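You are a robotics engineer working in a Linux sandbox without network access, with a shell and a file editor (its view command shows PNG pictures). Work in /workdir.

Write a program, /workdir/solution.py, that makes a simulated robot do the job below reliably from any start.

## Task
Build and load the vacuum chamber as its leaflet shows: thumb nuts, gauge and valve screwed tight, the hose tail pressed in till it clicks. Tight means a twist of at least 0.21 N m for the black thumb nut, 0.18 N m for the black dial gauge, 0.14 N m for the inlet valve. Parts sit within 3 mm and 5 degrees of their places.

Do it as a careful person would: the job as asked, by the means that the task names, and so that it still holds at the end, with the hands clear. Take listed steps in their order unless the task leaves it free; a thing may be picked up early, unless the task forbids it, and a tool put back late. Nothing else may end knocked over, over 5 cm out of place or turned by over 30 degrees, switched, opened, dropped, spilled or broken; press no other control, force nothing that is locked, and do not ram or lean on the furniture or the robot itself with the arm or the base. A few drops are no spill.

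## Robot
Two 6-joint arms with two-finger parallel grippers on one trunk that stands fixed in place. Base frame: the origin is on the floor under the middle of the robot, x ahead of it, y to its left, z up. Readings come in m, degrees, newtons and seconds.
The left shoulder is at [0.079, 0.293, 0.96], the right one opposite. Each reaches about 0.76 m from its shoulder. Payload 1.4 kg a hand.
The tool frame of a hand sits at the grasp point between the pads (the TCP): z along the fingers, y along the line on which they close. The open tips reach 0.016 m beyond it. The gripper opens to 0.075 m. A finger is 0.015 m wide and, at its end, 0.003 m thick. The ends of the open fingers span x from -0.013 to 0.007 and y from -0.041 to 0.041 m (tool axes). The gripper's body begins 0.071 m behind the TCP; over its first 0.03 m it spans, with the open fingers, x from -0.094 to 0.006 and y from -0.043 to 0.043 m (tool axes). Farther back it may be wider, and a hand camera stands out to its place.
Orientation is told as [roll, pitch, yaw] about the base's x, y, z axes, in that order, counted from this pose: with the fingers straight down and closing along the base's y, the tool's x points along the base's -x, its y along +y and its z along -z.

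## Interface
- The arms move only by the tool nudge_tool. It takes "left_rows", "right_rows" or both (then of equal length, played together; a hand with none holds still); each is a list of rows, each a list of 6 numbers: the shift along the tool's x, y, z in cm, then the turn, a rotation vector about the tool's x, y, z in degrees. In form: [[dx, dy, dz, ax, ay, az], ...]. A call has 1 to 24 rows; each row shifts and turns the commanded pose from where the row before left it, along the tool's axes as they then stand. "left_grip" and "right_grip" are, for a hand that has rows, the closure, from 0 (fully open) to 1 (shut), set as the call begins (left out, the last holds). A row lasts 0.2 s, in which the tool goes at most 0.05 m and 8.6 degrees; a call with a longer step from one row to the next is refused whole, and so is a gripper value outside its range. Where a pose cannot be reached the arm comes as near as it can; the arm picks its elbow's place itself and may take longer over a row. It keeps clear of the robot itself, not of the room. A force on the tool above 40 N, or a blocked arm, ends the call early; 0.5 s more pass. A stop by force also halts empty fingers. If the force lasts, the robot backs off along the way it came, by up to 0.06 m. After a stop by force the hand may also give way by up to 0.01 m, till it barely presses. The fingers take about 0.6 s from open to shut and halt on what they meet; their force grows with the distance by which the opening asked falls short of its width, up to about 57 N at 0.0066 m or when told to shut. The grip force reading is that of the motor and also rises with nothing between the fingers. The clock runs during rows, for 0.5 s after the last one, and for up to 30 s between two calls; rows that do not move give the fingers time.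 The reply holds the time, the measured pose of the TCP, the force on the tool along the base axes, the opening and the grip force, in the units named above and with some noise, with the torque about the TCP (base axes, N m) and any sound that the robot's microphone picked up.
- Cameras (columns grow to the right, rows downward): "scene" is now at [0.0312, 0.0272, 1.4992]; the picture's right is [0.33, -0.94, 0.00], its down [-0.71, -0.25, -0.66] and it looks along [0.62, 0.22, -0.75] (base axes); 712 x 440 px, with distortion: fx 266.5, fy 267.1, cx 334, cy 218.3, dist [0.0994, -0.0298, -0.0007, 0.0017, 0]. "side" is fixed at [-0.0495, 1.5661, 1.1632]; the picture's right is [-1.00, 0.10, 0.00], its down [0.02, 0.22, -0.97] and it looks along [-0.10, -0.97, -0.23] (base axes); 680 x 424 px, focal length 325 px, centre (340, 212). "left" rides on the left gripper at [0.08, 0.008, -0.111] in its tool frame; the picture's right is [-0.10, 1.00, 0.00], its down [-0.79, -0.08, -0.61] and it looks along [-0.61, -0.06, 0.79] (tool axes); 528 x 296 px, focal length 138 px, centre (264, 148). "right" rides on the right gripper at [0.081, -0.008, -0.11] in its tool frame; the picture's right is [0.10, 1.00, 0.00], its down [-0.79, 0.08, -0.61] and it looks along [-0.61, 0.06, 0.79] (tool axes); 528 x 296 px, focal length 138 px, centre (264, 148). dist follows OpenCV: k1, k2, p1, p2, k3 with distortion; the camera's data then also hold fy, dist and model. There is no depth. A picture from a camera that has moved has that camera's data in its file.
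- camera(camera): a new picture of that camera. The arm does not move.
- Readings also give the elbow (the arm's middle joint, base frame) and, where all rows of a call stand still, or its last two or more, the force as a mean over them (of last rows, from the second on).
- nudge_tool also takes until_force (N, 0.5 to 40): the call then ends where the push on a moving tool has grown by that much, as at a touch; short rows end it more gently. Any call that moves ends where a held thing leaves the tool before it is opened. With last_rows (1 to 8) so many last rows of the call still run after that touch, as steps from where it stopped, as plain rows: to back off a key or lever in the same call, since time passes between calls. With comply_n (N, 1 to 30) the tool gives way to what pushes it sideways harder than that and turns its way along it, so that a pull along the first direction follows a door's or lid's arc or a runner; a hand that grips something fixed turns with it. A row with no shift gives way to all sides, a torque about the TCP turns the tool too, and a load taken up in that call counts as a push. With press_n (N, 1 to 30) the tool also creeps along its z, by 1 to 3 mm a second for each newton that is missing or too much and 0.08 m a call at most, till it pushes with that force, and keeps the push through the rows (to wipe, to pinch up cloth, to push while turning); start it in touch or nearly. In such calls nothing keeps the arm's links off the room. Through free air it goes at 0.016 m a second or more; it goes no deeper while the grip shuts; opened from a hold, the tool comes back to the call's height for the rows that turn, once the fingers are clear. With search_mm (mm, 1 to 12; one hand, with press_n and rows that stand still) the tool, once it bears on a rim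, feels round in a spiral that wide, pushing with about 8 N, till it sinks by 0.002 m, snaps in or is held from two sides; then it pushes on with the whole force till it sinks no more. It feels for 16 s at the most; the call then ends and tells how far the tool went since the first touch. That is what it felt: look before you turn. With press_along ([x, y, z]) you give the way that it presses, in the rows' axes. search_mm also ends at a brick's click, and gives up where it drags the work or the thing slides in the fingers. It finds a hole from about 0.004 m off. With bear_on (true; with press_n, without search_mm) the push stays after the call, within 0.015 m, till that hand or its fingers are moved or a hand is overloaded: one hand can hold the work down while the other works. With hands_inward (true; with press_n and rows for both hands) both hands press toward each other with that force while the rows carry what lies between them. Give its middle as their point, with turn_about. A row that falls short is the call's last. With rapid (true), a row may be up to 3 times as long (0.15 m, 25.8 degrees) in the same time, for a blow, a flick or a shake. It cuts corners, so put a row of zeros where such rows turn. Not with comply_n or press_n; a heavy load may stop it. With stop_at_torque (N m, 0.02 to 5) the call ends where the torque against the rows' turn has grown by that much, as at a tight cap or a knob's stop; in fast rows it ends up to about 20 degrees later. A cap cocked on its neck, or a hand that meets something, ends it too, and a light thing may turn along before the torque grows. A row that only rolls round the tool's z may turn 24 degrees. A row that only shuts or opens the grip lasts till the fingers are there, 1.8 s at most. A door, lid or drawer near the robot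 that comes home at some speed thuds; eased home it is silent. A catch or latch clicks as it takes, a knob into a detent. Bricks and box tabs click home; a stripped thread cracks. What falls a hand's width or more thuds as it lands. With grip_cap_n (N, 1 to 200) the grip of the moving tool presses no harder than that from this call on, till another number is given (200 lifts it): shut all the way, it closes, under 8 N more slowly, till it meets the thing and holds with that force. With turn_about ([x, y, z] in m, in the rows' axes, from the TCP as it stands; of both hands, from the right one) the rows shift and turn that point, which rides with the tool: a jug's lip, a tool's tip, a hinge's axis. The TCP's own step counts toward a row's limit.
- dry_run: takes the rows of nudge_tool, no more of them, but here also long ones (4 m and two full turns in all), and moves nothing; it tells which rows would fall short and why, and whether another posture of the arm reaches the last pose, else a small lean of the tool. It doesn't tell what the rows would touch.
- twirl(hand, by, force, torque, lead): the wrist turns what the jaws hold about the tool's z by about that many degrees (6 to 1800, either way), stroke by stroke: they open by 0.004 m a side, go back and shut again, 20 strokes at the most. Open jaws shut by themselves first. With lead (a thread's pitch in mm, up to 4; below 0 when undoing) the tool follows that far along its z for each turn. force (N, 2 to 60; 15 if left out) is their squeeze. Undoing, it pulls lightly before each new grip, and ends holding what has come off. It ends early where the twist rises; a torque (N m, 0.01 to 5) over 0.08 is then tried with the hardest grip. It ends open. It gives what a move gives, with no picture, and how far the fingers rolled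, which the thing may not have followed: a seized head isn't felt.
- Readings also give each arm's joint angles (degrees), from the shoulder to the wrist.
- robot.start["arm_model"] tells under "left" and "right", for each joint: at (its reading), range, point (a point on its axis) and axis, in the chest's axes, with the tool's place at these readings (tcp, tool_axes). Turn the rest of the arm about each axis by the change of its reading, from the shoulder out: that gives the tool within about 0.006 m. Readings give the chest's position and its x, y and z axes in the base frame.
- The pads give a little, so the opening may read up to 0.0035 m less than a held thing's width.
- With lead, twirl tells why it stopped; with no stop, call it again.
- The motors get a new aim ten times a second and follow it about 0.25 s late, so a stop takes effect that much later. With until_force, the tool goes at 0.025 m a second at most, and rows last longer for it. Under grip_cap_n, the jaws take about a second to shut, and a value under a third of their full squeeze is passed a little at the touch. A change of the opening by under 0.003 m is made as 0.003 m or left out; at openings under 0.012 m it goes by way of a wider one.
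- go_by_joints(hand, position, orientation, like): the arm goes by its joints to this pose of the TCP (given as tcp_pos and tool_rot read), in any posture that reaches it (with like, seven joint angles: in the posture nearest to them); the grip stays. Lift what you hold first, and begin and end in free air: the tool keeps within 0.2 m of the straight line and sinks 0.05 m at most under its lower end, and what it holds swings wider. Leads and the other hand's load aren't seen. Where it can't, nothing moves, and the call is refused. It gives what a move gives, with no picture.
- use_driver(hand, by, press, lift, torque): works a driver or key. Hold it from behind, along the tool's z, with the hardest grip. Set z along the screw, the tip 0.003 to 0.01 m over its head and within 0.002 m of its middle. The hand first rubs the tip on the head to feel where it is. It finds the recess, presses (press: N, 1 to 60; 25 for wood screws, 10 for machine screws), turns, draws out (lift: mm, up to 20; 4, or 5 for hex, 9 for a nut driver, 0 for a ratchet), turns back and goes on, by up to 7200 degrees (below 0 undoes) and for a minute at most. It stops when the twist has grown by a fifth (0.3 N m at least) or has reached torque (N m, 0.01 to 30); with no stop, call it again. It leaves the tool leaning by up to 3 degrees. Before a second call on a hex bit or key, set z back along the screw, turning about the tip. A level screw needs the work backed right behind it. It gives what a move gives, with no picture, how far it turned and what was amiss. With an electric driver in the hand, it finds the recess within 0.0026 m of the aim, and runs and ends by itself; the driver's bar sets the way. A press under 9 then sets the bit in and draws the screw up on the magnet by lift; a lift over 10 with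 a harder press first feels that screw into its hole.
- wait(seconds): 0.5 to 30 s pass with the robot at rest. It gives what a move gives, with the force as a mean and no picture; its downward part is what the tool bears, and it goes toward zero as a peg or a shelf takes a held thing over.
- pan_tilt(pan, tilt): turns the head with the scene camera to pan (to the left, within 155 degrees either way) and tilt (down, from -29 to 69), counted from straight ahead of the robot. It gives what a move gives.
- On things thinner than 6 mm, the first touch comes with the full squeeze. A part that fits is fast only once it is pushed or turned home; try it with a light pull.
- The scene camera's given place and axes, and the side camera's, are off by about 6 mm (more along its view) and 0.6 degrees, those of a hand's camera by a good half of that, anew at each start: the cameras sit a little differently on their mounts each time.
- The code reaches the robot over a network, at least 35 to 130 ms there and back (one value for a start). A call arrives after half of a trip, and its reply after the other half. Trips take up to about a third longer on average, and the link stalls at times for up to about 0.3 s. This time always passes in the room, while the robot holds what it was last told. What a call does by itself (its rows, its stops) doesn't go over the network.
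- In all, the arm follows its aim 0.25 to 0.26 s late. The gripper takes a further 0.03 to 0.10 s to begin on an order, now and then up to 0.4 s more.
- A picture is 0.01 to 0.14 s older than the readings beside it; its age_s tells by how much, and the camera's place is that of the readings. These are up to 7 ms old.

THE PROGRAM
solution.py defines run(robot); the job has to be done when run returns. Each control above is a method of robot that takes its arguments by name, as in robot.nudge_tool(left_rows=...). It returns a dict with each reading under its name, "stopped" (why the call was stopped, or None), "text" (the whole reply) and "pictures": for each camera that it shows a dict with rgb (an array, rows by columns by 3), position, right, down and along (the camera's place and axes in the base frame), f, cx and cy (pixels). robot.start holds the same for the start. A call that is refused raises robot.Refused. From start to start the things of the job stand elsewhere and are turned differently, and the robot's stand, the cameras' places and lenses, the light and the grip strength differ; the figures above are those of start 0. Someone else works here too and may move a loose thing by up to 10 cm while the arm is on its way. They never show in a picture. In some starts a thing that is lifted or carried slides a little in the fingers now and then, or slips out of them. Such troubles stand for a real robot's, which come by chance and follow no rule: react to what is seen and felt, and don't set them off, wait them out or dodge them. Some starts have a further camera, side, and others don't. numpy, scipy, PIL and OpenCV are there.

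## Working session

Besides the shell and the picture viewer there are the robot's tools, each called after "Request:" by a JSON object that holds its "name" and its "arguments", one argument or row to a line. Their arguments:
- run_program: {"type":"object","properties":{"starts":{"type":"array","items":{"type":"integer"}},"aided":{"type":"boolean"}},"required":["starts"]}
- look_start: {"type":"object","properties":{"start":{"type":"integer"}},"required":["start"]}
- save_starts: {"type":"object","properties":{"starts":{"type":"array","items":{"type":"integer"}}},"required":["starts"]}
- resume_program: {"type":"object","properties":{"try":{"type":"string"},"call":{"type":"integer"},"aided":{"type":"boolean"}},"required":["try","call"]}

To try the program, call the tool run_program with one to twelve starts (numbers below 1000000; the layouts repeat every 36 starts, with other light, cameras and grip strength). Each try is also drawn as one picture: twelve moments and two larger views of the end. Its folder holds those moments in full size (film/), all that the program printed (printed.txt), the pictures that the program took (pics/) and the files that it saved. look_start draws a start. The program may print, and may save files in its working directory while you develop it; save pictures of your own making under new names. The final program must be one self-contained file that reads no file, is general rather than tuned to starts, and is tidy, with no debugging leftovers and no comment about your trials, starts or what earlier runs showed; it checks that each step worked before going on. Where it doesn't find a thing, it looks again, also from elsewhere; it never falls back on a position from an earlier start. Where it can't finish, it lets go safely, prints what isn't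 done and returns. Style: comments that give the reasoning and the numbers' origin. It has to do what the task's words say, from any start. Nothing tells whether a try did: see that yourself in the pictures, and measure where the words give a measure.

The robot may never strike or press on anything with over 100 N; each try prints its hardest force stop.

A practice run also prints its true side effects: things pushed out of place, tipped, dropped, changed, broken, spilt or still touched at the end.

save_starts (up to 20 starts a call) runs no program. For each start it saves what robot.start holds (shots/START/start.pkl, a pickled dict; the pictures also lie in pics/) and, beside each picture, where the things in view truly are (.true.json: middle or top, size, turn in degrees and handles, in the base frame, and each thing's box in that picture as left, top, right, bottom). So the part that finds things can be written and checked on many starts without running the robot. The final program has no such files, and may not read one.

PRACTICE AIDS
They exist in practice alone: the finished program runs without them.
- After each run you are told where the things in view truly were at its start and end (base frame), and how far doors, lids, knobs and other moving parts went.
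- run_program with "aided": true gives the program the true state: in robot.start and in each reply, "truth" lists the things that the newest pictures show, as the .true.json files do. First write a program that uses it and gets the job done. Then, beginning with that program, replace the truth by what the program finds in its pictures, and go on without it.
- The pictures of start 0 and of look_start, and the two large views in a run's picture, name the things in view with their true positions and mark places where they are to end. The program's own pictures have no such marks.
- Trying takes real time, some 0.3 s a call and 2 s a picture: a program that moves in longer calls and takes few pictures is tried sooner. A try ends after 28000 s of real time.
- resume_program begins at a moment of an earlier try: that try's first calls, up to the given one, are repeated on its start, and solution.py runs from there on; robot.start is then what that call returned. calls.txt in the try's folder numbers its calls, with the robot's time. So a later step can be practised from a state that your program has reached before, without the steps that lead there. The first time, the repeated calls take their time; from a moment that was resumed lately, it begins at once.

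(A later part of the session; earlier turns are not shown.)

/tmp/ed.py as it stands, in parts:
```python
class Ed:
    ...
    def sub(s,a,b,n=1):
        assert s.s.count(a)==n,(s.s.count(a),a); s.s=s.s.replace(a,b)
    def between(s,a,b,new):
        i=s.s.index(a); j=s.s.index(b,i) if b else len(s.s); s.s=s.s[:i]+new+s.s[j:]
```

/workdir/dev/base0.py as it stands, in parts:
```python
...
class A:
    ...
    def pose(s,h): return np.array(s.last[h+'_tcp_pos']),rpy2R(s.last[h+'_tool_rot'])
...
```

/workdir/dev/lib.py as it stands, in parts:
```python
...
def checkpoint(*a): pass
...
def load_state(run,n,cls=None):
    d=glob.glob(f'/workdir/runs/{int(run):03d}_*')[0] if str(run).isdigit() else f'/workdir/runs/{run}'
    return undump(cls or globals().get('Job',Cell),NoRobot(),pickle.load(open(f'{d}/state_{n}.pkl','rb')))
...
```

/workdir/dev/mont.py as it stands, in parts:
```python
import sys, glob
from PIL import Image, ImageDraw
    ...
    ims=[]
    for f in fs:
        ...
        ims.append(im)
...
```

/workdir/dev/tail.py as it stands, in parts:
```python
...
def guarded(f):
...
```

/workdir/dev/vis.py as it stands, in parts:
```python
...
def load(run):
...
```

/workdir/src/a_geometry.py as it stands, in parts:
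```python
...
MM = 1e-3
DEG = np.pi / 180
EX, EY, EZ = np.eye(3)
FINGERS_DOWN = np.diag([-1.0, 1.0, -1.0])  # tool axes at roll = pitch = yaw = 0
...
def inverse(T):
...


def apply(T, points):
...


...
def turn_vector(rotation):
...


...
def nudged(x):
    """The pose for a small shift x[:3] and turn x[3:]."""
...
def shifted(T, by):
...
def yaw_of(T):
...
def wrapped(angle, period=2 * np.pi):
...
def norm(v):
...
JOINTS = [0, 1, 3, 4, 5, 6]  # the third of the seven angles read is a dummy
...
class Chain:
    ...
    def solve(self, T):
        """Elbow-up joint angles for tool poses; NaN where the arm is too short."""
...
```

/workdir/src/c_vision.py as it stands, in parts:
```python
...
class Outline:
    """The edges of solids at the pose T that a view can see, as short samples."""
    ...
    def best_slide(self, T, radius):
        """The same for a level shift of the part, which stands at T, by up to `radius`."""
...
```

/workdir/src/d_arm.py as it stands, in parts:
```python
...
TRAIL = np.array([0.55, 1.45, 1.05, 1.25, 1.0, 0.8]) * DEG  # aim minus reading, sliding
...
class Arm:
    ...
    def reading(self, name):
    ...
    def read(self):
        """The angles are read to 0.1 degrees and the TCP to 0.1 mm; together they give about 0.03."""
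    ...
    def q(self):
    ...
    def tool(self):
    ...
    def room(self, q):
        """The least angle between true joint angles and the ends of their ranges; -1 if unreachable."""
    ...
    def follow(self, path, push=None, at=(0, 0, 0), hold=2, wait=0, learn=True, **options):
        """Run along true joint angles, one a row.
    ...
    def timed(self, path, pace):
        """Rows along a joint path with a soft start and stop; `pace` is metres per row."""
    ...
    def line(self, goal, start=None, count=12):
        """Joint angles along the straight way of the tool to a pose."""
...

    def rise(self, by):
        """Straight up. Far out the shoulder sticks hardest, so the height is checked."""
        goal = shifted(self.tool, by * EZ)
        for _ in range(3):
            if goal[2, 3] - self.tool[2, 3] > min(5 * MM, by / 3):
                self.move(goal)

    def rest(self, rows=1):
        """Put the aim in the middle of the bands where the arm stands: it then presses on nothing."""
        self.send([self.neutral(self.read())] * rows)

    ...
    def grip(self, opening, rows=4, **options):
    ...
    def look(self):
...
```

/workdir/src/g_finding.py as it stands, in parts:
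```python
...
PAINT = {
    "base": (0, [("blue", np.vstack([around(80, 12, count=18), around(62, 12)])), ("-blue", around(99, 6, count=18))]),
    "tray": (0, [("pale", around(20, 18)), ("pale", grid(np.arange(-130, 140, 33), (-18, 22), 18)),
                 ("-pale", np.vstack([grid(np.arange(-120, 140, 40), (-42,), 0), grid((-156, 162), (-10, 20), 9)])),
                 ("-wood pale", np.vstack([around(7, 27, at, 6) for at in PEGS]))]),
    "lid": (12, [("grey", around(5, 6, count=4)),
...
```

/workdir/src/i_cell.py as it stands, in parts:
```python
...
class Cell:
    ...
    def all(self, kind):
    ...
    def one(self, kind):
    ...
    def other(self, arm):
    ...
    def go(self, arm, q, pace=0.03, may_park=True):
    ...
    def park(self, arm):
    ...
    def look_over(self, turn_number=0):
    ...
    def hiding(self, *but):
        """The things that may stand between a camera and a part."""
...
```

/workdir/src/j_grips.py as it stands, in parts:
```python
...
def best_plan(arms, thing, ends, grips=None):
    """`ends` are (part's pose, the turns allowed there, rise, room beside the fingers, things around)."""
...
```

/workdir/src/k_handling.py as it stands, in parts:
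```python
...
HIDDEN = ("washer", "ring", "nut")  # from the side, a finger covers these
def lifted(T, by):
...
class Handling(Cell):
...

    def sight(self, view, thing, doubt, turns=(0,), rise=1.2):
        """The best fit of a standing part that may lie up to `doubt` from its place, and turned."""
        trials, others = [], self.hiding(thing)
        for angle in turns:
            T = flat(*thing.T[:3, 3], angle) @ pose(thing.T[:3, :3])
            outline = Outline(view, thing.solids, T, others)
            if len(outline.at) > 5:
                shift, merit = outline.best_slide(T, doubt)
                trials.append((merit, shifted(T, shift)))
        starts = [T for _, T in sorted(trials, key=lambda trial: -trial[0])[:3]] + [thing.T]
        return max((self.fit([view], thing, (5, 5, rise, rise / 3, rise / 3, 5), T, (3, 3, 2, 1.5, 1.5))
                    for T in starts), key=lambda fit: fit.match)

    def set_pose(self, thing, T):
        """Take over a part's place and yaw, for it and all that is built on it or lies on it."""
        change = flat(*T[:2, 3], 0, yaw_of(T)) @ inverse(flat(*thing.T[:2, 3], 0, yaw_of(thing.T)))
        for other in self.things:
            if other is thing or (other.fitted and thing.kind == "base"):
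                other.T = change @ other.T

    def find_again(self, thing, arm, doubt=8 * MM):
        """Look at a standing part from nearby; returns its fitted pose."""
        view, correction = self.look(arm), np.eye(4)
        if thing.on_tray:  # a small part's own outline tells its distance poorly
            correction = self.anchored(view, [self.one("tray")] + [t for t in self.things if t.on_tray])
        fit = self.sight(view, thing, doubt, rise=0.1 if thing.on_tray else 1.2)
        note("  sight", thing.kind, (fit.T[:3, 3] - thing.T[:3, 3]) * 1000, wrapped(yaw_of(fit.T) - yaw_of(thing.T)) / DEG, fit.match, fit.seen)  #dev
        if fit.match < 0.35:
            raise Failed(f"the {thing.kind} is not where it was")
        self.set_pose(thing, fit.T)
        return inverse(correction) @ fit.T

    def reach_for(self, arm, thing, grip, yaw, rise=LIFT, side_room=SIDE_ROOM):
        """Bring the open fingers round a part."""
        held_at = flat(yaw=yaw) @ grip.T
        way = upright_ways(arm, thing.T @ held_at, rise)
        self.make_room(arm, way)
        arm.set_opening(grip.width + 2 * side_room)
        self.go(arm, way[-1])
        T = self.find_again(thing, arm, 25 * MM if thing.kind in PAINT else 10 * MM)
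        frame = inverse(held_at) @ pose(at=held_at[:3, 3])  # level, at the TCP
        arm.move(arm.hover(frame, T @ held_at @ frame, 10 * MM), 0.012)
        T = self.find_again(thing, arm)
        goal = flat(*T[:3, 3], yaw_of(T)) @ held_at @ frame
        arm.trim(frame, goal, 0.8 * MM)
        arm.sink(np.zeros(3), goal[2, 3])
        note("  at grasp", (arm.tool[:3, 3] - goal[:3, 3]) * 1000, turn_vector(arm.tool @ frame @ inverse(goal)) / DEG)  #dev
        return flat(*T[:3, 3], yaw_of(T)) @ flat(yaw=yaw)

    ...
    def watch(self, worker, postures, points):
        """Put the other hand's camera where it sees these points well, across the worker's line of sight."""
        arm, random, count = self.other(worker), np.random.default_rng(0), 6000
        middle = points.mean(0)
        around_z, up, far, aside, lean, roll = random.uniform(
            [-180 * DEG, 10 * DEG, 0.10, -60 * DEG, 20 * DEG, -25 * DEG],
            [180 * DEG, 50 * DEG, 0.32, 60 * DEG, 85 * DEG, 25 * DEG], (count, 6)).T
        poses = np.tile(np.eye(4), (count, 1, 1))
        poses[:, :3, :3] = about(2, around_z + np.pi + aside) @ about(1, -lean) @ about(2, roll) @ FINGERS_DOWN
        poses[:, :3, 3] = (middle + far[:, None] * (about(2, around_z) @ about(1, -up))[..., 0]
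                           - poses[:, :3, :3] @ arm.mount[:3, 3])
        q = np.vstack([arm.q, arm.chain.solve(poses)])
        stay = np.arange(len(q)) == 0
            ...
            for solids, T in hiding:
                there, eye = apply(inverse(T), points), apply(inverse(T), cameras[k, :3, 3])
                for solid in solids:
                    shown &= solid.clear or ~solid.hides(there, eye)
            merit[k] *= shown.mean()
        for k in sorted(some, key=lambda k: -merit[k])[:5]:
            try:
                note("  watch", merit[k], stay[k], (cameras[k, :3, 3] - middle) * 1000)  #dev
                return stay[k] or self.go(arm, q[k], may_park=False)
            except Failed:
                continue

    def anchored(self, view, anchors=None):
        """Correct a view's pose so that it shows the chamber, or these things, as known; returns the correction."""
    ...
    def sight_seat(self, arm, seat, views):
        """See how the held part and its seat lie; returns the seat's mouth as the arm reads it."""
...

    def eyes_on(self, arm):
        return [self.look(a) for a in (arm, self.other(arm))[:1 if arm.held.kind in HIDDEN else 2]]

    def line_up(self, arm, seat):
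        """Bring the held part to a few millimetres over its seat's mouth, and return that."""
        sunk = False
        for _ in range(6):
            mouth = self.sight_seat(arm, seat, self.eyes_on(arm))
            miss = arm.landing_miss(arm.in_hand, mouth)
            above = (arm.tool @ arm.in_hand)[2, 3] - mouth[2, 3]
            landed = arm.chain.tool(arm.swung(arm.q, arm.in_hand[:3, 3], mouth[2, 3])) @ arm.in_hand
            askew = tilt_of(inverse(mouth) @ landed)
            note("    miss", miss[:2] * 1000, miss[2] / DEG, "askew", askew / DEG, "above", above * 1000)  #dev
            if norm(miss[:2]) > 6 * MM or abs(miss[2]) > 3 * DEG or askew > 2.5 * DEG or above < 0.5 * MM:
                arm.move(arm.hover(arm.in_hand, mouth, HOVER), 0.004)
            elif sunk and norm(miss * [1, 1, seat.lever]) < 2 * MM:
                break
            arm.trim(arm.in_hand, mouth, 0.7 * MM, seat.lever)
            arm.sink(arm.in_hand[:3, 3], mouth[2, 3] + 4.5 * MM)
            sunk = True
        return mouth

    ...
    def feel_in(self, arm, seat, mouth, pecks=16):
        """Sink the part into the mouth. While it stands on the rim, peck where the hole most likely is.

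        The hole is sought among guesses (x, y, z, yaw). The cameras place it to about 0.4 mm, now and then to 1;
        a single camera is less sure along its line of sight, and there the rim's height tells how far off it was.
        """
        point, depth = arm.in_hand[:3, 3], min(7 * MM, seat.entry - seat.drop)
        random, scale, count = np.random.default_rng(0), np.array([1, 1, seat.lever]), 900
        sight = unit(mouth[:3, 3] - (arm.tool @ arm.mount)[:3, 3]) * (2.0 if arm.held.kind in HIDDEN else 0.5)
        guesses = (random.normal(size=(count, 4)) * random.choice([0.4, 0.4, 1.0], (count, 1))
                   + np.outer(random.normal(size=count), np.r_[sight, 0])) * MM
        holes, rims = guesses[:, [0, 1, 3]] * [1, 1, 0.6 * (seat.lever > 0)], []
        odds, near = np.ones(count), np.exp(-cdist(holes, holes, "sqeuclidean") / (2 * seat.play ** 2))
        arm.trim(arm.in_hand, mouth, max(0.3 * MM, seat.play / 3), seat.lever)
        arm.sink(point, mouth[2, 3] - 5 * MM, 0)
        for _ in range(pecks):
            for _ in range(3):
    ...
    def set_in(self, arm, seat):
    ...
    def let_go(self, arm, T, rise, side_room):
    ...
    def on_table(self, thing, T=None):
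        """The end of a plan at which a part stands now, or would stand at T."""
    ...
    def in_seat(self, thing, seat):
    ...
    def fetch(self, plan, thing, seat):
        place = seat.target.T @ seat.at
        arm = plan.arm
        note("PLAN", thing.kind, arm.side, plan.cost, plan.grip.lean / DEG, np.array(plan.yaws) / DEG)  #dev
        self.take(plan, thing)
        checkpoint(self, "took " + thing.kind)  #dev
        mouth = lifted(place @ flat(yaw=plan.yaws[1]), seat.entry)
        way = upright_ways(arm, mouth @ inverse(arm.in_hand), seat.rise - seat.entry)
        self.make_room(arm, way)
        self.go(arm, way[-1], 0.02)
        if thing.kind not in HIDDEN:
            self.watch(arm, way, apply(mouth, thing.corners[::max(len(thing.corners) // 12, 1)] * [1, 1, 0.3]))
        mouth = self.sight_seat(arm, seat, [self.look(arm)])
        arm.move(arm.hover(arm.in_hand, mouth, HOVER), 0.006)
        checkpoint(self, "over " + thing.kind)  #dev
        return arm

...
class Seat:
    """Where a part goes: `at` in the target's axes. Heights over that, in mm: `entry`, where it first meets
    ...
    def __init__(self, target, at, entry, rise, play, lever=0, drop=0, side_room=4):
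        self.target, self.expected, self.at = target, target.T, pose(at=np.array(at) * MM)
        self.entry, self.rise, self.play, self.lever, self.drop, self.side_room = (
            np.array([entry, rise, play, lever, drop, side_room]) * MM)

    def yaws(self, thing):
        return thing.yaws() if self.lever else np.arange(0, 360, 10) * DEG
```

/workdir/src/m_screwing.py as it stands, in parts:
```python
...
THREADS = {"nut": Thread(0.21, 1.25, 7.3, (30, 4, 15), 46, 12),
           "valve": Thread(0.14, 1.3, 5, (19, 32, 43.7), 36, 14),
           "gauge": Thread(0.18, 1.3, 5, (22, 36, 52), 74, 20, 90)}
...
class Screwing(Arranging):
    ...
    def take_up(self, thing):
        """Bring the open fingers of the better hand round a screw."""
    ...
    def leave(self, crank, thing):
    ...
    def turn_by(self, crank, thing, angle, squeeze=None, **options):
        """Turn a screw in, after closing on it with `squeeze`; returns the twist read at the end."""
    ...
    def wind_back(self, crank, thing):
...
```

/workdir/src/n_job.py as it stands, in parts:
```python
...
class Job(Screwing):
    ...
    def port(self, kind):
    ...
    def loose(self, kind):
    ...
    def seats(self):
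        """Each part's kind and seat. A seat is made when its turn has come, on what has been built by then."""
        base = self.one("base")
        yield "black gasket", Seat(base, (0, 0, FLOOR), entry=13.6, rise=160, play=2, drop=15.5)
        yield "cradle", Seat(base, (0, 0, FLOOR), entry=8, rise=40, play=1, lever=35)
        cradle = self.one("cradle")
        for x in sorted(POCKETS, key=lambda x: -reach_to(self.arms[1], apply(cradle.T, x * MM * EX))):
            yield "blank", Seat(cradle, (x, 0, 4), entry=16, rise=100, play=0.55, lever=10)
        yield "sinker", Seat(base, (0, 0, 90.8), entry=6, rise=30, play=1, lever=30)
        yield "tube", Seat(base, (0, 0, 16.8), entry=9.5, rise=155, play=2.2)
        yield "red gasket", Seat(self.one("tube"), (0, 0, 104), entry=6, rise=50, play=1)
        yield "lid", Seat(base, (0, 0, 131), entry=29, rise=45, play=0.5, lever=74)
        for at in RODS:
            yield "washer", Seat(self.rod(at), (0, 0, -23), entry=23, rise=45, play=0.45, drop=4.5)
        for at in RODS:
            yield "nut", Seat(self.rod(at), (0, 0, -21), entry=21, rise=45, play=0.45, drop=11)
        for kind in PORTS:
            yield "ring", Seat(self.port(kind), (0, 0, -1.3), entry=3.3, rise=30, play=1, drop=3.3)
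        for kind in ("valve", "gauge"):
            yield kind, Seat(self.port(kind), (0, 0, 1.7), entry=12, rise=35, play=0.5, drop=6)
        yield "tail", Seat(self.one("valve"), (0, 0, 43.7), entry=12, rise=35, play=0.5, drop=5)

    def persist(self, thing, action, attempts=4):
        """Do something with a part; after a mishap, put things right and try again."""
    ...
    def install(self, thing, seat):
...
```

```bash
cd /workdir && cat dev/lib.py dev/ed.py dev/dry.py dev/dryall.sh dev/t8.py; ls runs | tail -20; df -h /workdir | tail -1
```

```text
"""dev: loads src/*.py into one namespace and adds offline helpers"""
import glob, pickle, sys, os, json
sys.path.insert(0,'/workdir/dev')
for _f in sorted(glob.glob('/workdir/src/*.py')): exec(compile(open(_f).read(),_f,'exec'))
from mont import mont
np.set_printoptions(precision=3,suppress=True,linewidth=170)
def read_tool(s,h): return pose(Rotation.from_euler('xyz',s[h+'_tool_rot'],degrees=True).as_matrix()@FINGERS_DOWN,s[h+'_tcp_pos'])
def draw(v,items,scale=3,boxsize=None,centre=None,masked=True,rot=False,col=(255,0,255)):
    im=cv2.resize(v.rgb,None,fx=scale,fy=scale,interpolation=cv2.INTER_CUBIC); U=[np.zeros((0,2))]
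    for m,T in items:
        o=Outline(v,m,T,[i for i in items if i[0] is not m and not isinstance(i[0][0],Wire)],masked); U.append(o.at)
        for u in (o.at+.5)*scale-.5: cv2.circle(im,(int(round(u[0])),int(round(u[1]))),0 if scale<7 else 1,col,-1)
    if boxsize is not None:
        U=np.vstack(U); c=v.project(np.array(centre)) if centre is not None else (U.min(0)+U.max(0))/2 if len(U) else v.middle
        bw,bh=(boxsize,boxsize) if np.isscalar(boxsize) else boxsize
        x0=int(np.clip(c[0]*scale-bw/2,0,im.shape[1]-bw)); y0=int(np.clip(c[1]*scale-bh/2,0,im.shape[0]-bh)); im=im[y0:y0+bh,x0:x0+bw]
    return np.ascontiguousarray(im[::-1,::-1] if rot else im)
def shape_fit(views,poses,make,P,free,reach=1.5,iters=4,spread=(1,1,1,.2,.2,.2),masked=True,others=(),quiet=False):
    """shape parameters (mm) and one pose per view, each held toward its start"""
    P0=list(poses); W=np.diag(1/(np.array(spread)*np.repeat([MM,DEG],3))**2)
    for it in range(iters):
        nf=len(free); H=np.zeros((nf,nf)); bb=np.zeros(nf); st=[]; ss=0;sw=0
        for v,To,Tp in zip(views,poses,P0):
            mk=(lambda P: make(P,v)) if make.__code__.co_argcount==2 else make
            o=Outline(v,mk(P),To,others,masked); eye=inverse(o.to_camera)[:3,3]; Js=[]
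            if len(o.at)<6: st.append((np.zeros((6,6)),np.zeros((6,nf)),np.zeros(6))); continue
            for k in free:
                X2=np.vstack([c for s in mk({**P,k:P[k]+1e-4}) for c in s.curves(eye)])[:,:3]
                Js.append(((o.pixels(X2[o.shown])-o.at)*o.normals).sum(1)/1e-4 if len(X2)==len(o.shown) else np.zeros(len(o.at)))
            Js=np.stack(Js,1); d,w=o.measure(reach); w=o.weights*w/(1+(d/(reach*.5))**2)**2/.25; J=o.jacobian(); back=inverse(To)@Tp
            A=np.linalg.inv(J.T@(J*w[:,None])+W); B=J.T@(Js*w[:,None]); c=J.T@(w*d)+W@np.r_[back[:3,3],turn_vector(back)]
            H+=Js.T@(Js*w[:,None])-B.T@A@B; bb+=Js.T@(w*d)-B.T@A@c; st.append((A,B,c)); ss+=(w*d*d).sum(); sw+=w.sum()
        x=np.linalg.solve(H+np.eye(nf)*.3,bb)
        P={**P,**{k:P[k]+dx for k,dx in zip(free,x)}}; poses=[To@nudged(A@(c-B@x)) for To,(A,B,c) in zip(poses,st)]
    if not quiet: print({k:round(float(P[k]),2) for k in free},'rms',round(np.sqrt(ss/sw),3))
    return P,poses
def ortho(V,To,z,ext,res=.25,centre=(0,0),mode='median',hide=None):
    xs=np.arange(-ext,ext,res)+res/2; X=np.stack(np.meshgrid(xs+centre[0],-xs+centre[1]),-1); X=np.dstack([X,np.full(X.shape[:2],z)])*MM; out=[]
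    for k,v in enumerate(V):
        T=To[k] if isinstance(To,list) else To
        uv=v.project(apply(T,X)); im=sample(v.rgb,uv).astype(np.float32); im[~v.usable(uv)]=np.nan; out.append(im)
    import warnings; warnings.simplefilter('ignore')
    return np.nan_to_num((np.nanmedian if mode=='median' else np.nanmean)(out,0)).clip(0,255).astype(np.uint8)
def ticks(im,x0,y1,res,step=10):
    h,w=im.shape[:2]; im=np.ascontiguousarray(im)
    for x in np.arange(np.ceil(x0/step)*step,x0+w*res,step): u=int((x-x0)/res); cv2.line(im,(u,0),(u,8),(255,0,255)); cv2.putText(im,f'{x:.0f}',(u-8,20),0,.35,(255,0,255))
    for y in np.arange(np.floor(y1/step)*step,y1-h*res,-step): u=int((y1-y)/res); cv2.line(im,(0,u),(8,u),(255,0,255)); cv2.putText(im,f'{y:.0f}',(10,u+4),0,.35,(255,0,255))
    return im
class FakeLink:
    def __init__(s,start): s.readings=dict(start); s.pic=None
    def call(s,name,**k): return {'pictures':s.pic}
def replay(run,start=None):
    """arms and views of a logged run"""
    L=pickle.load(open(f'/workdir/runs/{run}/log.pkl','rb'))
    st=L[0]['start'] if 'start' in L[0] else pickle.load(open(f'/workdir/shots/{start}/start.pkl','rb'))
    link=FakeLink(st); arms={h:Arm(link,h) for h in ('left','right')}; V=[]
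    for i,l in enumerate(L):
        if l['name']=='camera':
            c=l['args']['camera']; link.readings.update(l['state']); link.pic=l['pics']
            V.append(arms[c].look() if c in arms else View(l['pics'][c])); V[-1].index=i; V[-1].state=l['state']
    return L,arms,V
def load1():
    """start 1 close-ups (009) and base views (006), bundle adjusted"""
    L,arms,V=replay('009_start1',1); L6,_,V6=replay('006_start1',1)
    cal,P,P6=pickle.load(open('/workdir/runs/009_start1/cal.pkl','rb'))
    for h in arms: arms[h].offsets,arms[h].mount=cal[h]
    for v,T in zip(V+V6,P+P6): v.T=T
    return arms,V,V6
def sideview(v,T,xr,zr,res=.25,y=0,step=None):
    """picture resampled on the plane y=const of frame T (mm)"""
    xs=np.arange(xr[0],xr[1],res)+res/2; zs=np.arange(zr[1],zr[0],-res)-res/2
    X,Z=np.meshgrid(xs,zs); P=np.dstack([X,0*X+y,Z])*MM
    uv=v.project(apply(T,P)); im=sample(v.rgb,uv); im[~v.usable(uv)]=0
    return ticks(im,xr[0],zr[1],res,step or (10 if res<.6 else 50))
def facing(v,x,y,z=.74):
    """frame at (x,y,z) whose -y points to the camera"""
    d=np.array([x,y])-v.T[:2,3]; return flat(x,y,z,np.arctan2(d[1],d[0])-np.pi/2)
def top(V,T,z,ext,res=.25,centre=(0,0),mode='median'): return ticks(ortho(V,T,z,ext,res,centre,mode),centre[0]-ext,centre[1]+ext,res)
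def show(ims,cols,scale=1,out='/tmp/m.png'): mont([np.ascontiguousarray(i) for i in ims],cols,scale,rot=False,out=out)
def nearest(V,p,n,margin=12):
    vs=[v for v in V if v.arm and v.usable(v.project(np.array(p))+np.array([[0,0],[margin,0],[-margin,0],[0,margin],[0,-margin]])).all()]
    return sorted(vs,key=lambda v:apply(inverse(v.T),p)[2])[:n]
def measure_part(V,make,P,T,free,n=12,others=(),h=.01,spread=(4,4,3,.5,.5,3),reaches=(4,3,2,1.5,1.5),masked=True):
    vs=nearest(V,T[:3,3]+h*EZ,n)
    for i in range(2):
        f=Fit(vs,make(P),T,spread,others,reaches=reaches if i==0 else (2,1.5),start=None if i==0 else f.T)
        P,poses=shape_fit(vs,[f.T]*len(vs),make,P,free,reach=2 if i==0 else 1.5,iters=4,spread=(1,1,1,.2,.2,.2),others=others,quiet=i==0)
    print('  at',f.T[:3,3]*1000,'yaw',yaw_of(f.T)/DEG,'tilt',tilt_of(f.T)/DEG,'match',round(f.match,2),len(vs))
    return P,vs,poses
from PIL import Image
def load_log(run):
    d=glob.glob(f'/workdir/runs/{int(run):03d}_*')[0] if str(run).isdigit() else f'/workdir/runs/{run}'
    L=pickle.load(open(d+'/log.pkl','rb')); state={}
    fs={c:sorted(glob.glob(d+f'/pics/*_{c}.png'),key=lambda f:int(os.path.basename(f).split('_')[0])) for c in ('left','right','scene','side')}
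    for l in L:
        state={**state,**l['reply']}; l['state']=state
        for c,p in (l['reply'].get('pictures') or {}).items():
            if fs[c]: p['file']=fs[c].pop(0)
    return L
def with_rgb(pics): return {c:{**p,'rgb':np.array(Image.open(p['file']).convert('RGB'))} for c,p in pics.items() if 'file' in p}
def log_views(L,cal=None):
    link=FakeLink({**L[0]['reply'],'pictures':with_rgb(L[0]['reply']['pictures'])}); arms={h:Arm(link,h) for h in ('left','right')}; V=[]
    if cal:
        for h in arms: arms[h].offsets,arms[h].mount,arms[h].chain.root=cal[h]
    for l in L:
        if l['name']=='camera':
            c=l['args']['camera']; link.readings.update(l['state']); link.pic=with_rgb(l['reply']['pictures'])
            V.append(arms[c].look() if c in arms else View(link.pic[c])); V[-1].n=l['n']; V[-1].state=l['state']
    return arms,V
KIND={'chamber base':'base','flat black gasket':'black gasket','red rim gasket':'red gasket','clear chamber tube':'tube','white blank cradle':'cradle','steel sinker weight':'sinker','chamber lid':'lid','maple pen blank':'blank','wide steel washer':'washer','blue sealing ring':'ring','black thumb nut':'nut'}
def truth(s):
    out={}
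    for f in glob.glob(f'/workdir/shots/{s}/pics/*.true.json'):
        for t in json.load(open(f))['things']:
            k=KIND.get(t['name'],t['name']); T=flat(*t['centre'][:2],t['foot_top_z'][0],t['yaw']*DEG)
            if k=='lid': T=T@flat(0,-.0125,0)
            if not any(norm(T[:3,3]-U[:3,3])<.005 for U in out.get(k,[])): out.setdefault(k,[]).append(T)
    return out
exec(open('/workdir/dev/tail.py').read().replace('Link.call=_call',''))
def note(*a): print(*[f'{x:.2f}' if isinstance(x,float) else x for x in a])
def checkpoint(*a): pass
class NoRobot: start={}
def load_state(run,n,cls=None):
    d=glob.glob(f'/workdir/runs/{int(run):03d}_*')[0] if str(run).isdigit() else f'/workdir/runs/{run}'
    return undump(cls or globals().get('Job',Cell),NoRobot(),pickle.load(open(f'{d}/state_{n}.pkl','rb')))
def view_at(L,c,n):
    l=[l for l in L if l['n']==n and l['name']=='camera'][0]; side=l['args']['camera']
    c.link.readings.update(l['state']); pics=with_rgb(l['reply']['pictures']); c.link.call=lambda *a,**k:{'pictures':pics}
    v=c.look({a.side:a for a in c.arms}.get(side)); v.n=n; return v
def cams(L): return [(l['n'],l['args']['camera'][0]) for l in L if l['name']=='camera']
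def crop(v,p,scale=8,size=(640,480),items=(),rot=True):
    return draw(v,list(items),scale,size,np.array(p),rot=rot)
class Ed:
    def __init__(s,f): s.f='/workdir/'+f; s.s=open(s.f).read()
    def __enter__(s): return s
    def __exit__(s,t,*a):
        if t is None: open(s.f,'w').write(s.s)
    def sub(s,a,b,n=1):
        assert s.s.count(a)==n,(s.s.count(a),a); s.s=s.s.replace(a,b)
    def between(s,a,b,new):
        i=s.s.index(a); j=s.s.index(b,i) if b else len(s.s); s.s=s.s[:i]+new+s.s[j:]
exec(open('/workdir/dev/fake.py').read())
import time
class Dry(Job):
    out=None
    def persist(s,t,a):
        try: a()
        except Failed as e: s.out.append(f'!!{e}')
    def take(s,plan,t): s.cur=t; s.out.append(f'aside {t.kind[:4]} {plan.arm.side[0]}{plan.cost:.1f}')
    def put_down(s,arm,T): s.cur.T=T
    def reach_for(s,arm,t,g,*a): s.out.append(f'drag {arm.side[0]} lean{g.lean/DEG:.0f} c{g.cost:.1f}')
    def close_on(s,*a): pass
    def pull(s,arm,t,way): t.T=shifted(t.T,way); s.out.append(f'{np.round(t.T[:2,3],2)}')
    def find_again(s,*a): pass
    def measure_base(s): pass
    def fetch(s,plan,t,seat): s.out.append(f'{t.kind[:3]}{plan.arm.side[0].upper()}{plan.cost:.0f}'); return plan.arm
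    def put_in(s,arm,t,seat):
        t.T=seat.target.T@seat.at; t.fitted=True; t.on_tray=False
        if t.kind in THREADS: k=s.best_crank(t); s.out[-1]+=f'({k.arm.side[0]}{k.span/DEG:.0f})'
for n in ('rest','grip','rise'): setattr(Arm,n,lambda *a,**k:None)
def note(*a): pass
ims=[]
for s in map(int,sys.argv[2:]):
    c=load_state('fake',s,Dry); c.out=[]; t0=time.time()
    for n in c.all('nut'):
        if c.one('tray').shadow_distance(n.T[:3,3])<.005: n.T=next(c.free_spots(n,c.arms[:1],[]))
    c.persist(None,c.bring_base_near); ims.append(plan_view(c,str(s)))
    for kind,seat in c.seats():
        t=c.loose(kind); c.persist(t,lambda:c.install(t,seat))
        if not t.fitted: t.T=seat.target.T@seat.at; t.fitted=True
    print(s,' '.join(c.out),f'{time.time()-t0:.0f}s',flush=True)
show(ims,4,out=sys.argv[1])
cd /workdir
(OMP_NUM_THREADS=1 python dev/dry.py /tmp/a.png $(seq 0 11) > /tmp/a.txt 2>&1 &  OMP_NUM_THREADS=1 python dev/dry.py /tmp/b.png $(seq 12 23) > /tmp/b.txt 2>&1; wait); cat /tmp/a.txt /tmp/b.txt | sed -E 's/ (was|rin|tai|tub|red|sin|lid)[LR][012]//g; s/ nut[LR][012]//g; s/ val[LR][012]/ v/; s/ gau[LR][0123]/ g/'
def _t(robot):
    c=Job(robot); c.survey(); checkpoint(c,'survey'); rnd=np.random.default_rng(int(c.one('base').T[0,3]*1e4)); base=c.one('base')
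    for kind in ('valve','gauge','tail','blank','washer','ring','nut','cradle','sinker','red gasket','lid','tube'):
        t=c.one(kind)
        try:
            def f():
                plan=best_plan(c.arms,t,[c.on_table(t)])
                if not plan.arm: raise Failed('no plan')
                note('PLAN',kind,plan.arm.side,plan.cost,plan.grip.lean/DEG); c.take(plan,t); return plan.arm
            arm=c.persist(t,f,2) if kind in PAINT else f()
            def carry(p):
                out=p-arm.chain.root; T=arm.tool@arm.in_hand; o=T[:3,3]-arm.chain.root
                for d in (0,.3,-.3,.6,-.6,1,-1):
                    G=pose(turn((np.arctan2(out[1],out[0])-np.arctan2(o[1],o[0])+d)*EZ)@T[:3,:3],p); q=arm.chain.solve(G@inverse(arm.in_hand))
                    if arm.room(q)>3*DEG and Space(arm,c.standing()).clearance(q,arm.opening)>.01: c.make_room(arm,q[None]); c.go(arm,q,.02); return G
            if kind in('valve','gauge','tail'):
                G=carry(np.array([.33,0,.93])); c.watch(arm,np.array([arm.q]),apply(G,t.corners[::5]*[1,1,.3])); checkpoint(c,'shown '+kind); c.eyes_on(arm)
                c.watch(arm,np.array([arm.q]),apply(G,np.array([[0,0,-.012],[0,0,-.004],[.006,0,-.002],[-.006,0,-.002]]))); c.eyes_on(arm)
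            for spot in itertools.islice(c.free_spots(t,[arm],[]),rnd.integers(1,4),12):
                h=rnd.uniform(.03,.17)
                if carry(spot[:3,3]+h*EZ) is not None: break
            t.T=arm.tool@arm.in_hand; note('DROP',kind,fmt(t.T)); arm.held=None; arm.grip(arm.opening+.007,8); arm.rise(.02)
        except Failed as e:
            note('FAILED',e)
            for a in c.arms: a.held=None
        t.T=flat(*t.T[:2,3],TABLE); checkpoint(c,'dropped '+kind)
        try:
            c.look(arm); c.look_over()
        except Failed as e: note('FAILED',e)
    checkpoint(c,'all dropped')
    for arm in c.arms:
        arm.set_opening(.075)
        for place in SURVEY: c.go(arm,c.posture(arm,place),.035); c.look(arm)
        c.park(arm)
run=guarded(_t)
020_start0
021_start0
022_start0
023_start0
024_start0
025_start0
026_start0
027_start0
028_start0
029_start0
030_start0
031_start0
032_start0
033_start1
033_start14
033_start16
033_start4
033_start6
033_start9
fake
/dev/vda        252G  1.8G   80G   3% /
```

```bash
cd /workdir && cat > /tmp/e.py <<'EOF'
exec(open('dev/ed.py').read())
with Ed('src/k_handling.py') as e:
    e.between('    def sight(self, view','    def set_pose','''    def sight(self, view, thing, T, doubt, rise):
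        """The best fit of a standing part that may lie up to `doubt` beside T, and `rise` mm over or under it."""
        starts, outline = [T], Outline(view, thing.solids, T, self.hiding(thing))
        if len(outline.at) > 5:
            starts.insert(0, shifted(T, outline.best_slide(T, doubt)[0]))
        return max((self.fit([view], thing, (5, 5, rise, 0.4, 0.4, 5), T, (3, 3, 2, 1.5, 1.5)) for T in starts),
                   key=lambda fit: fit.match)

''')
    e.sub('def find_again(self, thing, arm, doubt=8 * MM):\n        """Look at a standing part from nearby; returns its fitted pose."""',
          'def find_again(self, thing, arm, doubt=8 * MM, seen=None):\n        """Look at a standing part from nearby; returns its pose as this arm reads it, which was `seen` last time."""')
    e.sub('''        fit = self.sight(view, thing, doubt, rise=0.1 if thing.on_tray else 1.2)
''','''            fit = self.sight(view, thing, thing.T, doubt, 0.1)
        else:
            fit = self.sight(view, thing, thing.T if seen is None else seen, doubt, 1.2)
''')
    e.sub('''        T = self.find_again(thing, arm)
        goal = flat''','''        T = self.find_again(thing, arm, seen=T)
        goal = flat''')
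    e.sub('''                return stay[k] or self.go(arm, q[k], may_park=False)
            except Failed:
                continue
''','''                if not stay[k]:
                    self.go(arm, q[k], may_park=False)
                return [arm] if merit[k] > 0.3 else []
            except Failed:
                continue
        return []
''')
    e.sub('''sees these points well, across the worker's line of sight."""''','''sees these points well, across the worker's line of sight.

        Returns a list of the hands that now watch.
        """''')
    e.between('    def eyes_on','    def line_up','')
    e.sub('mouth = self.sight_seat(arm, seat, self.eyes_on(arm))','mouth = self.sight_seat(arm, seat, [self.look(hand) for hand in seat.eyes])')
    e.sub('(2.0 if arm.held.kind in HIDDEN else 0.5)','(2.0 if len(seat.eyes) == 1 else 0.5)')
    e.sub('''        if thing.kind not in HIDDEN:
            self.watch(arm, way, apply(mouth, thing.corners[::max(len(thing.corners) // 12, 1)] * [1, 1, 0.3]))
''','''        foot = apply(mouth, thing.corners[::max(len(thing.corners) // 12, 1)] * [1, 1, 0.3])
        seat.eyes = [arm] + ([] if thing.kind in HIDDEN else self.watch(arm, way, foot))
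''')
    e.sub('''            np.array([entry, rise, play, lever, drop, side_room]) * MM)
''','''            np.array([entry, rise, play, lever, drop, side_room]) * MM)
        self.eyes = []  # the hands whose cameras see it
''')
with Ed('src/d_arm.py') as e:
    e.between('    def rise(self, by):','    def rest','''    def rise(self, by):
        """Straight up, as far as the arm reaches. Far out the shoulder sticks hardest, so the height is checked."""
        goal = shifted(self.tool, by * EZ)
        for _ in range(3):
            path = self.line(goal)
            path = path[np.cumprod(self.room(path) > min(0, self.room(path[0]) - DEG)) > 0]
            if len(path) > 1 and goal[2, 3] - self.tool[2, 3] > min(5 * MM, by / 3):
                self.follow(self.timed(path, 0.008))

''')
with Ed('src/n_job.py') as e:
    e.sub('''        for kind in ("valve", "gauge"):
            yield kind, Seat(self.port(kind), (0, 0, 1.7), entry=12, rise=35, play=0.5, drop=6)
''','''        for kind, height in (("valve", 2.7), ("gauge", 2.1)):
            yield kind, Seat(self.port(kind), (0, 0, height), entry=11, rise=35, play=0.5, drop=5.5)
''')
EOF
python /tmp/e.py && grep -n "truth" -r dev/*.py | head -5; python - <<'EOF'
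import pickle
L=pickle.load(open('/workdir/runs/032_start0/log.pkl','rb'))
r=L[-1]['reply']; print(r.keys()); print(r['text'][:900]); 
t=[l['reply']['truth'] for l in L if l['reply'].get('truth')][-1]; print(type(t), str(t)[:1500])
EOF
ls runs/032_start0 runs/033_start1 | head -60; cat runs/033_start1/printed.txt | head
```

```text
dev/fake.py:5:    c=Cell(R()); t=truth(s)
dev/lib.py:111:def truth(s):
dev/resid.py:11:        for t in l['reply']['truth']:
dev/t5.py:15:    t=[t for t in v.get('truth',[]) if kind in t['name']]
dev/t6.py:3:    t=[t for t in v.get('truth',[]) if kind in t['name']]
dict_keys(['stopped', 'text', 'taken', 'truth', 'pictures'])
taken
<class 'list'> [{'name': 'chamber base', 'centre': [0.436, 0.11, 0.82], 'size': [0.176, 0.176, 0.16], 'yaw': -79.0, 'tilt': 0, 'foot_top_z': [0.74, 0.9]}, {'name': 'flat black gasket', 'centre': [0.437, 0.11, 0.755], 'size': [0.12, 0.12, 0.004], 'yaw': -136.0, 'tilt': 0, 'foot_top_z': [0.753, 0.757]}, {'name': 'red rim gasket', 'centre': [0.434, 0.111, 0.871], 'size': [0.12, 0.12, 0.01], 'yaw': 139.0, 'tilt': 5, 'foot_top_z': [0.86, 0.882]}, {'name': 'clear chamber tube', 'centre': [0.435, 0.111, 0.812], 'size': [0.108, 0.108, 0.11], 'yaw': 69.0, 'tilt': 0, 'foot_top_z': [0.757, 0.867]}, {'name': 'white blank cradle', 'centre': [0.435, 0.109, 0.763], 'size': [0.075, 0.03, 0.02], 'yaw': 101.0, 'tilt': 0, 'foot_top_z': [0.753, 0.773]}, {'name': 'steel sinker weight', 'centre': [0.434, 0.108, 0.842], 'size': [0.078, 0.03, 0.024], 'yaw': 100.0, 'tilt': 0, 'foot_top_z': [0.83, 0.854]}, {'name': 'chamber lid', 'centre': [0.447, 0.113, 0.885], 'size': [0.141, 0.151, 0.016], 'yaw': -79.0, 'tilt': 6, 'foot_top_z': [0.867, 0.902]}, {'name': 'maple pen blank', 'centre': [0.431, 0.133, 0.797], 'size': [0.02, 0.02, 0.08], 'yaw':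 12.0, 'tilt': 0, 'foot_top_z': [0.757, 0.837]}, {'name': 'maple pen blank', 'centre': [0.436, 0.11, 0.797], 'size': [0.02, 0.02, 0.08], 'yaw': 12.0, 'tilt': 0, 'foot_top_z': [0.757, 0.837]}, {'name': 'maple pen blank', 'centre': [0.44, 0.086, 0.797], 'size': [0.02, 0.02, 0.08], 'yaw': 13.0, 'tilt': 0, 'foot_top_z': [0.757, 0.837]}, {'name': 'wide steel washer', 'centre': [0.377,
runs/032_start0:
calls.txt
film.png
log.pkl
notes.txt
printed.txt
solution.py
state_832.pkl
state_842.pkl

runs/033_start1:
calls.txt
film
film.png
log.pkl
notes.txt
pics
printed.txt
solution.py
state_105.pkl
state_123.pkl
state_144.pkl
state_164.pkl
state_186.pkl
state_202.pkl
state_221.pkl
state_241.pkl
state_260.pkl
state_264.pkl
state_34.pkl
state_46.pkl
state_55.pkl
state_72.pkl
state_79.pkl
state_88.pkl
```

```bash
cd /workdir && cat > dev/t9.py <<'EOF'
def tr(c,*kinds):
    return ' '.join(f"{t['name'].split()[-1]}@{t['centre'][:2]} z{t['foot_top_z'][0]} y{t['yaw']:.0f} t{t['tilt']}" for t in c.link.readings.get('truth',[]) if any(k in t['name'] for k in kinds))
def run_down(c,t,total):
    crank=c.take_up(t); done=0; M=[]
    while done<total*DEG:
        a0=crank.angle; mz=c.turn_by(crank,t,min(a0-crank.low,total*DEG-done+5*DEG,160*DEG),THREADS[t.kind].squeeze); done+=a0-crank.angle; M.append(mz)
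        note('   stroke',done/DEG,'Mz',mz,'off',crank.off_axis*1000,'open',crank.arm.opening*1000)
        if done<total*DEG: c.wind_back(crank,t); note('     back off',crank.off_axis*1000)
    t.free=float(np.median(M)); t.turned=done; c.leave(crank,t)
def steps(c,t,rise,strokes,step=40,squeeze=None,**o):
    crank=c.take_up(t); hit=False; t.turned=getattr(t,'turned',0)
    for k in range(strokes):
        sq=squeeze or THREADS[t.kind].squeeze
        while crank.angle-crank.low>15*DEG and not hit:
            a0=crank.angle; want=min(step*DEG,a0-crank.low)
            try: mz=c.turn_by(crank,t,want,sq,**o)
            except Failed as e:
                note('   stop',e); mz=crank.arm.reading('moment')[2]; hit=True
            sq=None; t.turned+=a0-crank.angle
            note('   step',t.kind,t.turned/DEG,'lag',(want-a0+crank.angle)/DEG,'M',crank.arm.reading('moment'),'F',crank.arm.reading('contact_force'),'off',crank.off_axis*1000,'open',crank.arm.opening*1000)
            hit=hit or abs(mz)>rise
        if hit or k==strokes-1: break
        c.wind_back(crank,t)
    c.leave(crank,t); v=[c.look(a) for a in (crank.arm,c.other(crank.arm))]
    for w in v: c.anchored(w)
    f=c.fit(v,t,(1,1,3,1,1,8)); note('  AFTER',t.kind,hit,'over seat',(f.T[2,3]-t.seat_height)*1000,'yaw',wrapped(yaw_of(f.T)-yaw_of(c.one('base').T))/DEG,wrapped(yaw_of(f.T)-yaw_of(t.T))/DEG,f.match,tr(c,'lid','nut'))
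    return hit
def press(c,t,seat):
    plan=best_plan(c.arms,t,[c.on_table(t),c.in_seat(t,seat)]); arm=c.fetch(plan,t,seat); goal=c.set_in(arm,seat); last=np.zeros(6); p=arm.in_hand[:3,3]
    for f in (2,5,9,13,17,21,25,29,33):
        w=np.r_[-f*EZ,0,0,0]; now=arm.tool@arm.in_hand
        to=shifted(arm.tool,np.r_[np.clip(goal[:2,3]-now[:2,3],-MM,MM),-0.5*MM])
        arm.follow(arm.line(to,count=4)[1:],push=[last,w],at=p); last=w; text=c.link.readings['text']
        note('   press',f,((arm.tool@arm.in_hand)[:3,3]-goal[:3,3])*1000,turn_vector(arm.tool@arm.in_hand@inverse(goal))/DEG,arm.reading('contact_force'),arm.opening*1000)
        if 'click' in text: break
    arm.follow([arm.q]*2,push=[last,0*last],at=p)
    c.let_go(arm,seat.target.T@seat.at,.03,seat.side_room); t.fitted=True
def attempt(f,*a,**k):
    try: return f(*a,**k)
    except Failed as e: note('GAVE UP',e)
def _t(robot):
    c=Job(robot); c.survey(); checkpoint(c,'survey'); base=c.one('base')
    c.persist(base,c.bring_base_near,2); checkpoint(c,'base'); note(tr(c,'base'))
    def safe():
        for a in c.arms:
            if a.closure>.99 or a.held: a.held=None; a.rest(); a.grip(a.opening+.012); a.rise(.04)
    for kind,seat in c.seats():
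        t=c.loose(kind)
        try:
            if kind=='tail': press(c,t,seat)
            elif kind in PAINT: c.persist(t,lambda:c.install(t,seat),3)
            else: c.install(t,seat)
        except Failed as e:
            note('GAVE UP',kind,e); safe(); t.T=seat.target.T@seat.at; t.fitted=True; t.on_tray=False; t.lost=True
            if kind in('tube','lid'): return
        if kind in THREADS and not getattr(t,'lost',0):
            t.seat_height=t.T[2,3]; t.T=lifted(t.T,THREADS[kind].way)
            if kind=='nut': attempt(run_down,c,t,1750)
            elif kind=='valve': attempt(steps,c,t,.23,16,80)
            else: attempt(steps,c,t,.27,20,60,stop_at_torque=.25)
            safe(); checkpoint(c,'screwed '+kind)
        if kind=='nut' and all(n.fitted for n in c.all('nut')):
            for rise,strokes in((.13,2),(.13,2),(.3,2),(.3,2)):
                for n in c.all('nut'):
                    if not getattr(n,'lost',0) and getattr(n,'hit',0)<rise*1.0001-(rise<.2)*.01:
                        if attempt(steps,c,n,rise,strokes): n.hit=rise
                        safe()
            checkpoint(c,'nuts tight')
    c.look_over(); checkpoint(c,'end')
run=guarded(_t)
EOF
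cat > dev/mock.py <<'EOF'
"""kinematic smoke test: python dev/mock.py START [dev/tX.py]"""
exec(open('/workdir/dev/lib.py').read())
import time
S=int(sys.argv[1]); st=pickle.load(open(f'/workdir/shots/{S}/start.pkl','rb')); N=[0,0]
class Robot:
    class Refused(Exception): pass
    start=st
    def __init__(s):
        s.r=dict(st); s.q={h:np.array(st[h+'_joint angles'])[JOINTS]*DEG for h in('left','right')}; s.cmd={h:Chain(h).tool(s.q[h]) for h in s.q}; s.turns=0
    def out(s,**k): N[0]+=1; return {**s.r,'stopped':None,'text':'','pictures':st['pictures'],**k}
    def nudge_tool(s,**a):
        text=''
        for h in s.q:
            if h+'_rows' not in a: continue
            ch=Chain(h); assert 1<=len(a[h+'_rows'])<=24; N[1]+=len(a[h+'_rows'])*.2+.7
            for r in np.array(a[h+'_rows']):
                assert np.isfinite(r).all() and norm(r[:3])<=5 and norm(r[3:])<=8.6
                s.cmd[h]=s.cmd[h]@nudged(np.r_[r[:3]/100,r[3:]*DEG]); aim=ch.solve(s.cmd[h]); s.q[h]=np.clip(s.q[h],aim-TRAIL,aim+TRAIL)
            T=ch.tool(s.q[h]); j=np.zeros(7); j[JOINTS]=s.q[h]/DEG; g=a[h+'_grip']
            s.r.update({h+'_joint angles':list(j),h+'_tcp_pos':list(T[:3,3]),h+'_tool_rot':list(Rotation.from_matrix(T[:3,:3]@FINGERS_DOWN).as_euler('xyz',degrees=True)),h+'_opening':WIDTH[0] if g>.99 else (1-g)*.075})
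            s.turns+=1; s.r[h+'_moment']=[0,0,.35 if s.turns%23>18 else .05]
        return s.out(text='click' if s.turns%5==0 else '')
    def camera(s,camera): return s.out()
    def pan_tilt(s,**k): return s.out()
    def wait(s,**k): return s.out()
WIDTH=[0]
class Fit:
    def __init__(s,views,solids,T,*a,**k): s.T,s.match,s.seen=T,.9,.9
_co=Handling.close_on
def close_on(s,arm,t,g): WIDTH[0]=g.width; _co(s,arm,t,g)
Handling.close_on=close_on
_bc=Screwing.best_crank
def best_crank(s,t,*a): k=_bc(s,t,*a); WIDTH[0]=k.grip.width; return k
Screwing.best_crank=best_crank
Outline.best_slide=lambda s,T,r:(np.zeros(3),1)
def survey(s):
    c=load_state('fake',S); s.things,s.front,s.left_end=c.things,c.front,c.left_end
    for a in s.arms: s.park(a)
Cell.survey=survey
def save_log(): pass
_note=note
def note(*a):
    if '-v' in sys.argv or str(a[0]).split()[0] in('GAVE','FAILED','Traceback','wall','DRAG','ASIDE'): _note(N[0],*a)
for a in sys.argv[2:]:
    if a.endswith('.py'): exec(open(a).read())
run(Robot()); print('calls',N[0],'sim s',round(N[1]))
EOF
time python dev/mock.py 4 dev/t9.py 2>&1 | tail -30
```

```text
2 DRAG left 3.65 47.00 [-60. -26.   0.] [35.56 28.41 29.8 ]
24 Traceback (most recent call last):
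  File "<string>", line 24, in run
  File "<string>", line 43, in _t
  File "/workdir/dev/mock.py", line 43, in note
    if '-v' in sys.argv or str(a[0]).split()[0] in('GAVE','FAILED','Traceback','wall','DRAG','ASIDE'): _note(N[0],*a)
                           ~~~~~~~~~~~~~~~~~^^^
IndexError: list index out of range

Traceback (most recent call last):
  File "<string>", line 24, in run
  File "<string>", line 43, in _t
  File "/workdir/dev/mock.py", line 43, in note
    if '-v' in sys.argv or str(a[0]).split()[0] in('GAVE','FAILED','Traceback','wall','DRAG','ASIDE'): _note(N[0],*a)
                           ~~~~~~~~~~~~~~~~~^^^
IndexError: list index out of range

24 wall 13.91 cpu 16.29
calls 24 sim s 58
real	0m14.485s
user	0m16.012s
sys	0m0.364s
```

```bash
cd /workdir && sed -i "s/str(a\[0\]).split()\[0\] in/(str(a[0])+' .').split()[0] in/" dev/mock.py && (time python dev/mock.py 4 dev/t9.py 2>&1 | tail -30) 
```

```text
  File "<string>", line 69, in _t
  File "/workdir/src/i_cell.py", line 81, in look_over
    self.park(arm)
    ~~~~~~~~~^^^^^
  File "/workdir/src/i_cell.py", line 57, in park
    self.go(arm, q, 0.035, False)
    ~~~~~~~^^^^^^^^^^^^^^^^^^^^^^
  File "/workdir/src/i_cell.py", line 46, in go
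    path = Space(arm, self.standing(), self.other(arm)).route(arm.q, q, arm.opening)
  File "/workdir/src/h_planning.py", line 126, in route
    raise Failed(f"no clear way for the {self.arm.side} arm")
Failed: no clear way for the right arm

Traceback (most recent call last):
  File "<string>", line 24, in run
  File "<string>", line 69, in _t
  File "/workdir/src/i_cell.py", line 81, in look_over
    self.park(arm)
    ~~~~~~~~~^^^^^
  File "/workdir/src/i_cell.py", line 57, in park
    self.go(arm, q, 0.035, False)
    ~~~~~~~^^^^^^^^^^^^^^^^^^^^^^
  File "/workdir/src/i_cell.py", line 46, in go
    path = Space(arm, self.standing(), self.other(arm)).route(arm.q, q, arm.opening)
  File "/workdir/src/h_planning.py", line 126, in route
    raise Failed(f"no clear way for the {self.arm.side} arm")
Failed: no clear way for the right arm

956 wall 121.54 cpu 127.69
calls 956 sim s 1981
real	2m2.094s
user	2m3.167s
sys	0m4.616s
```

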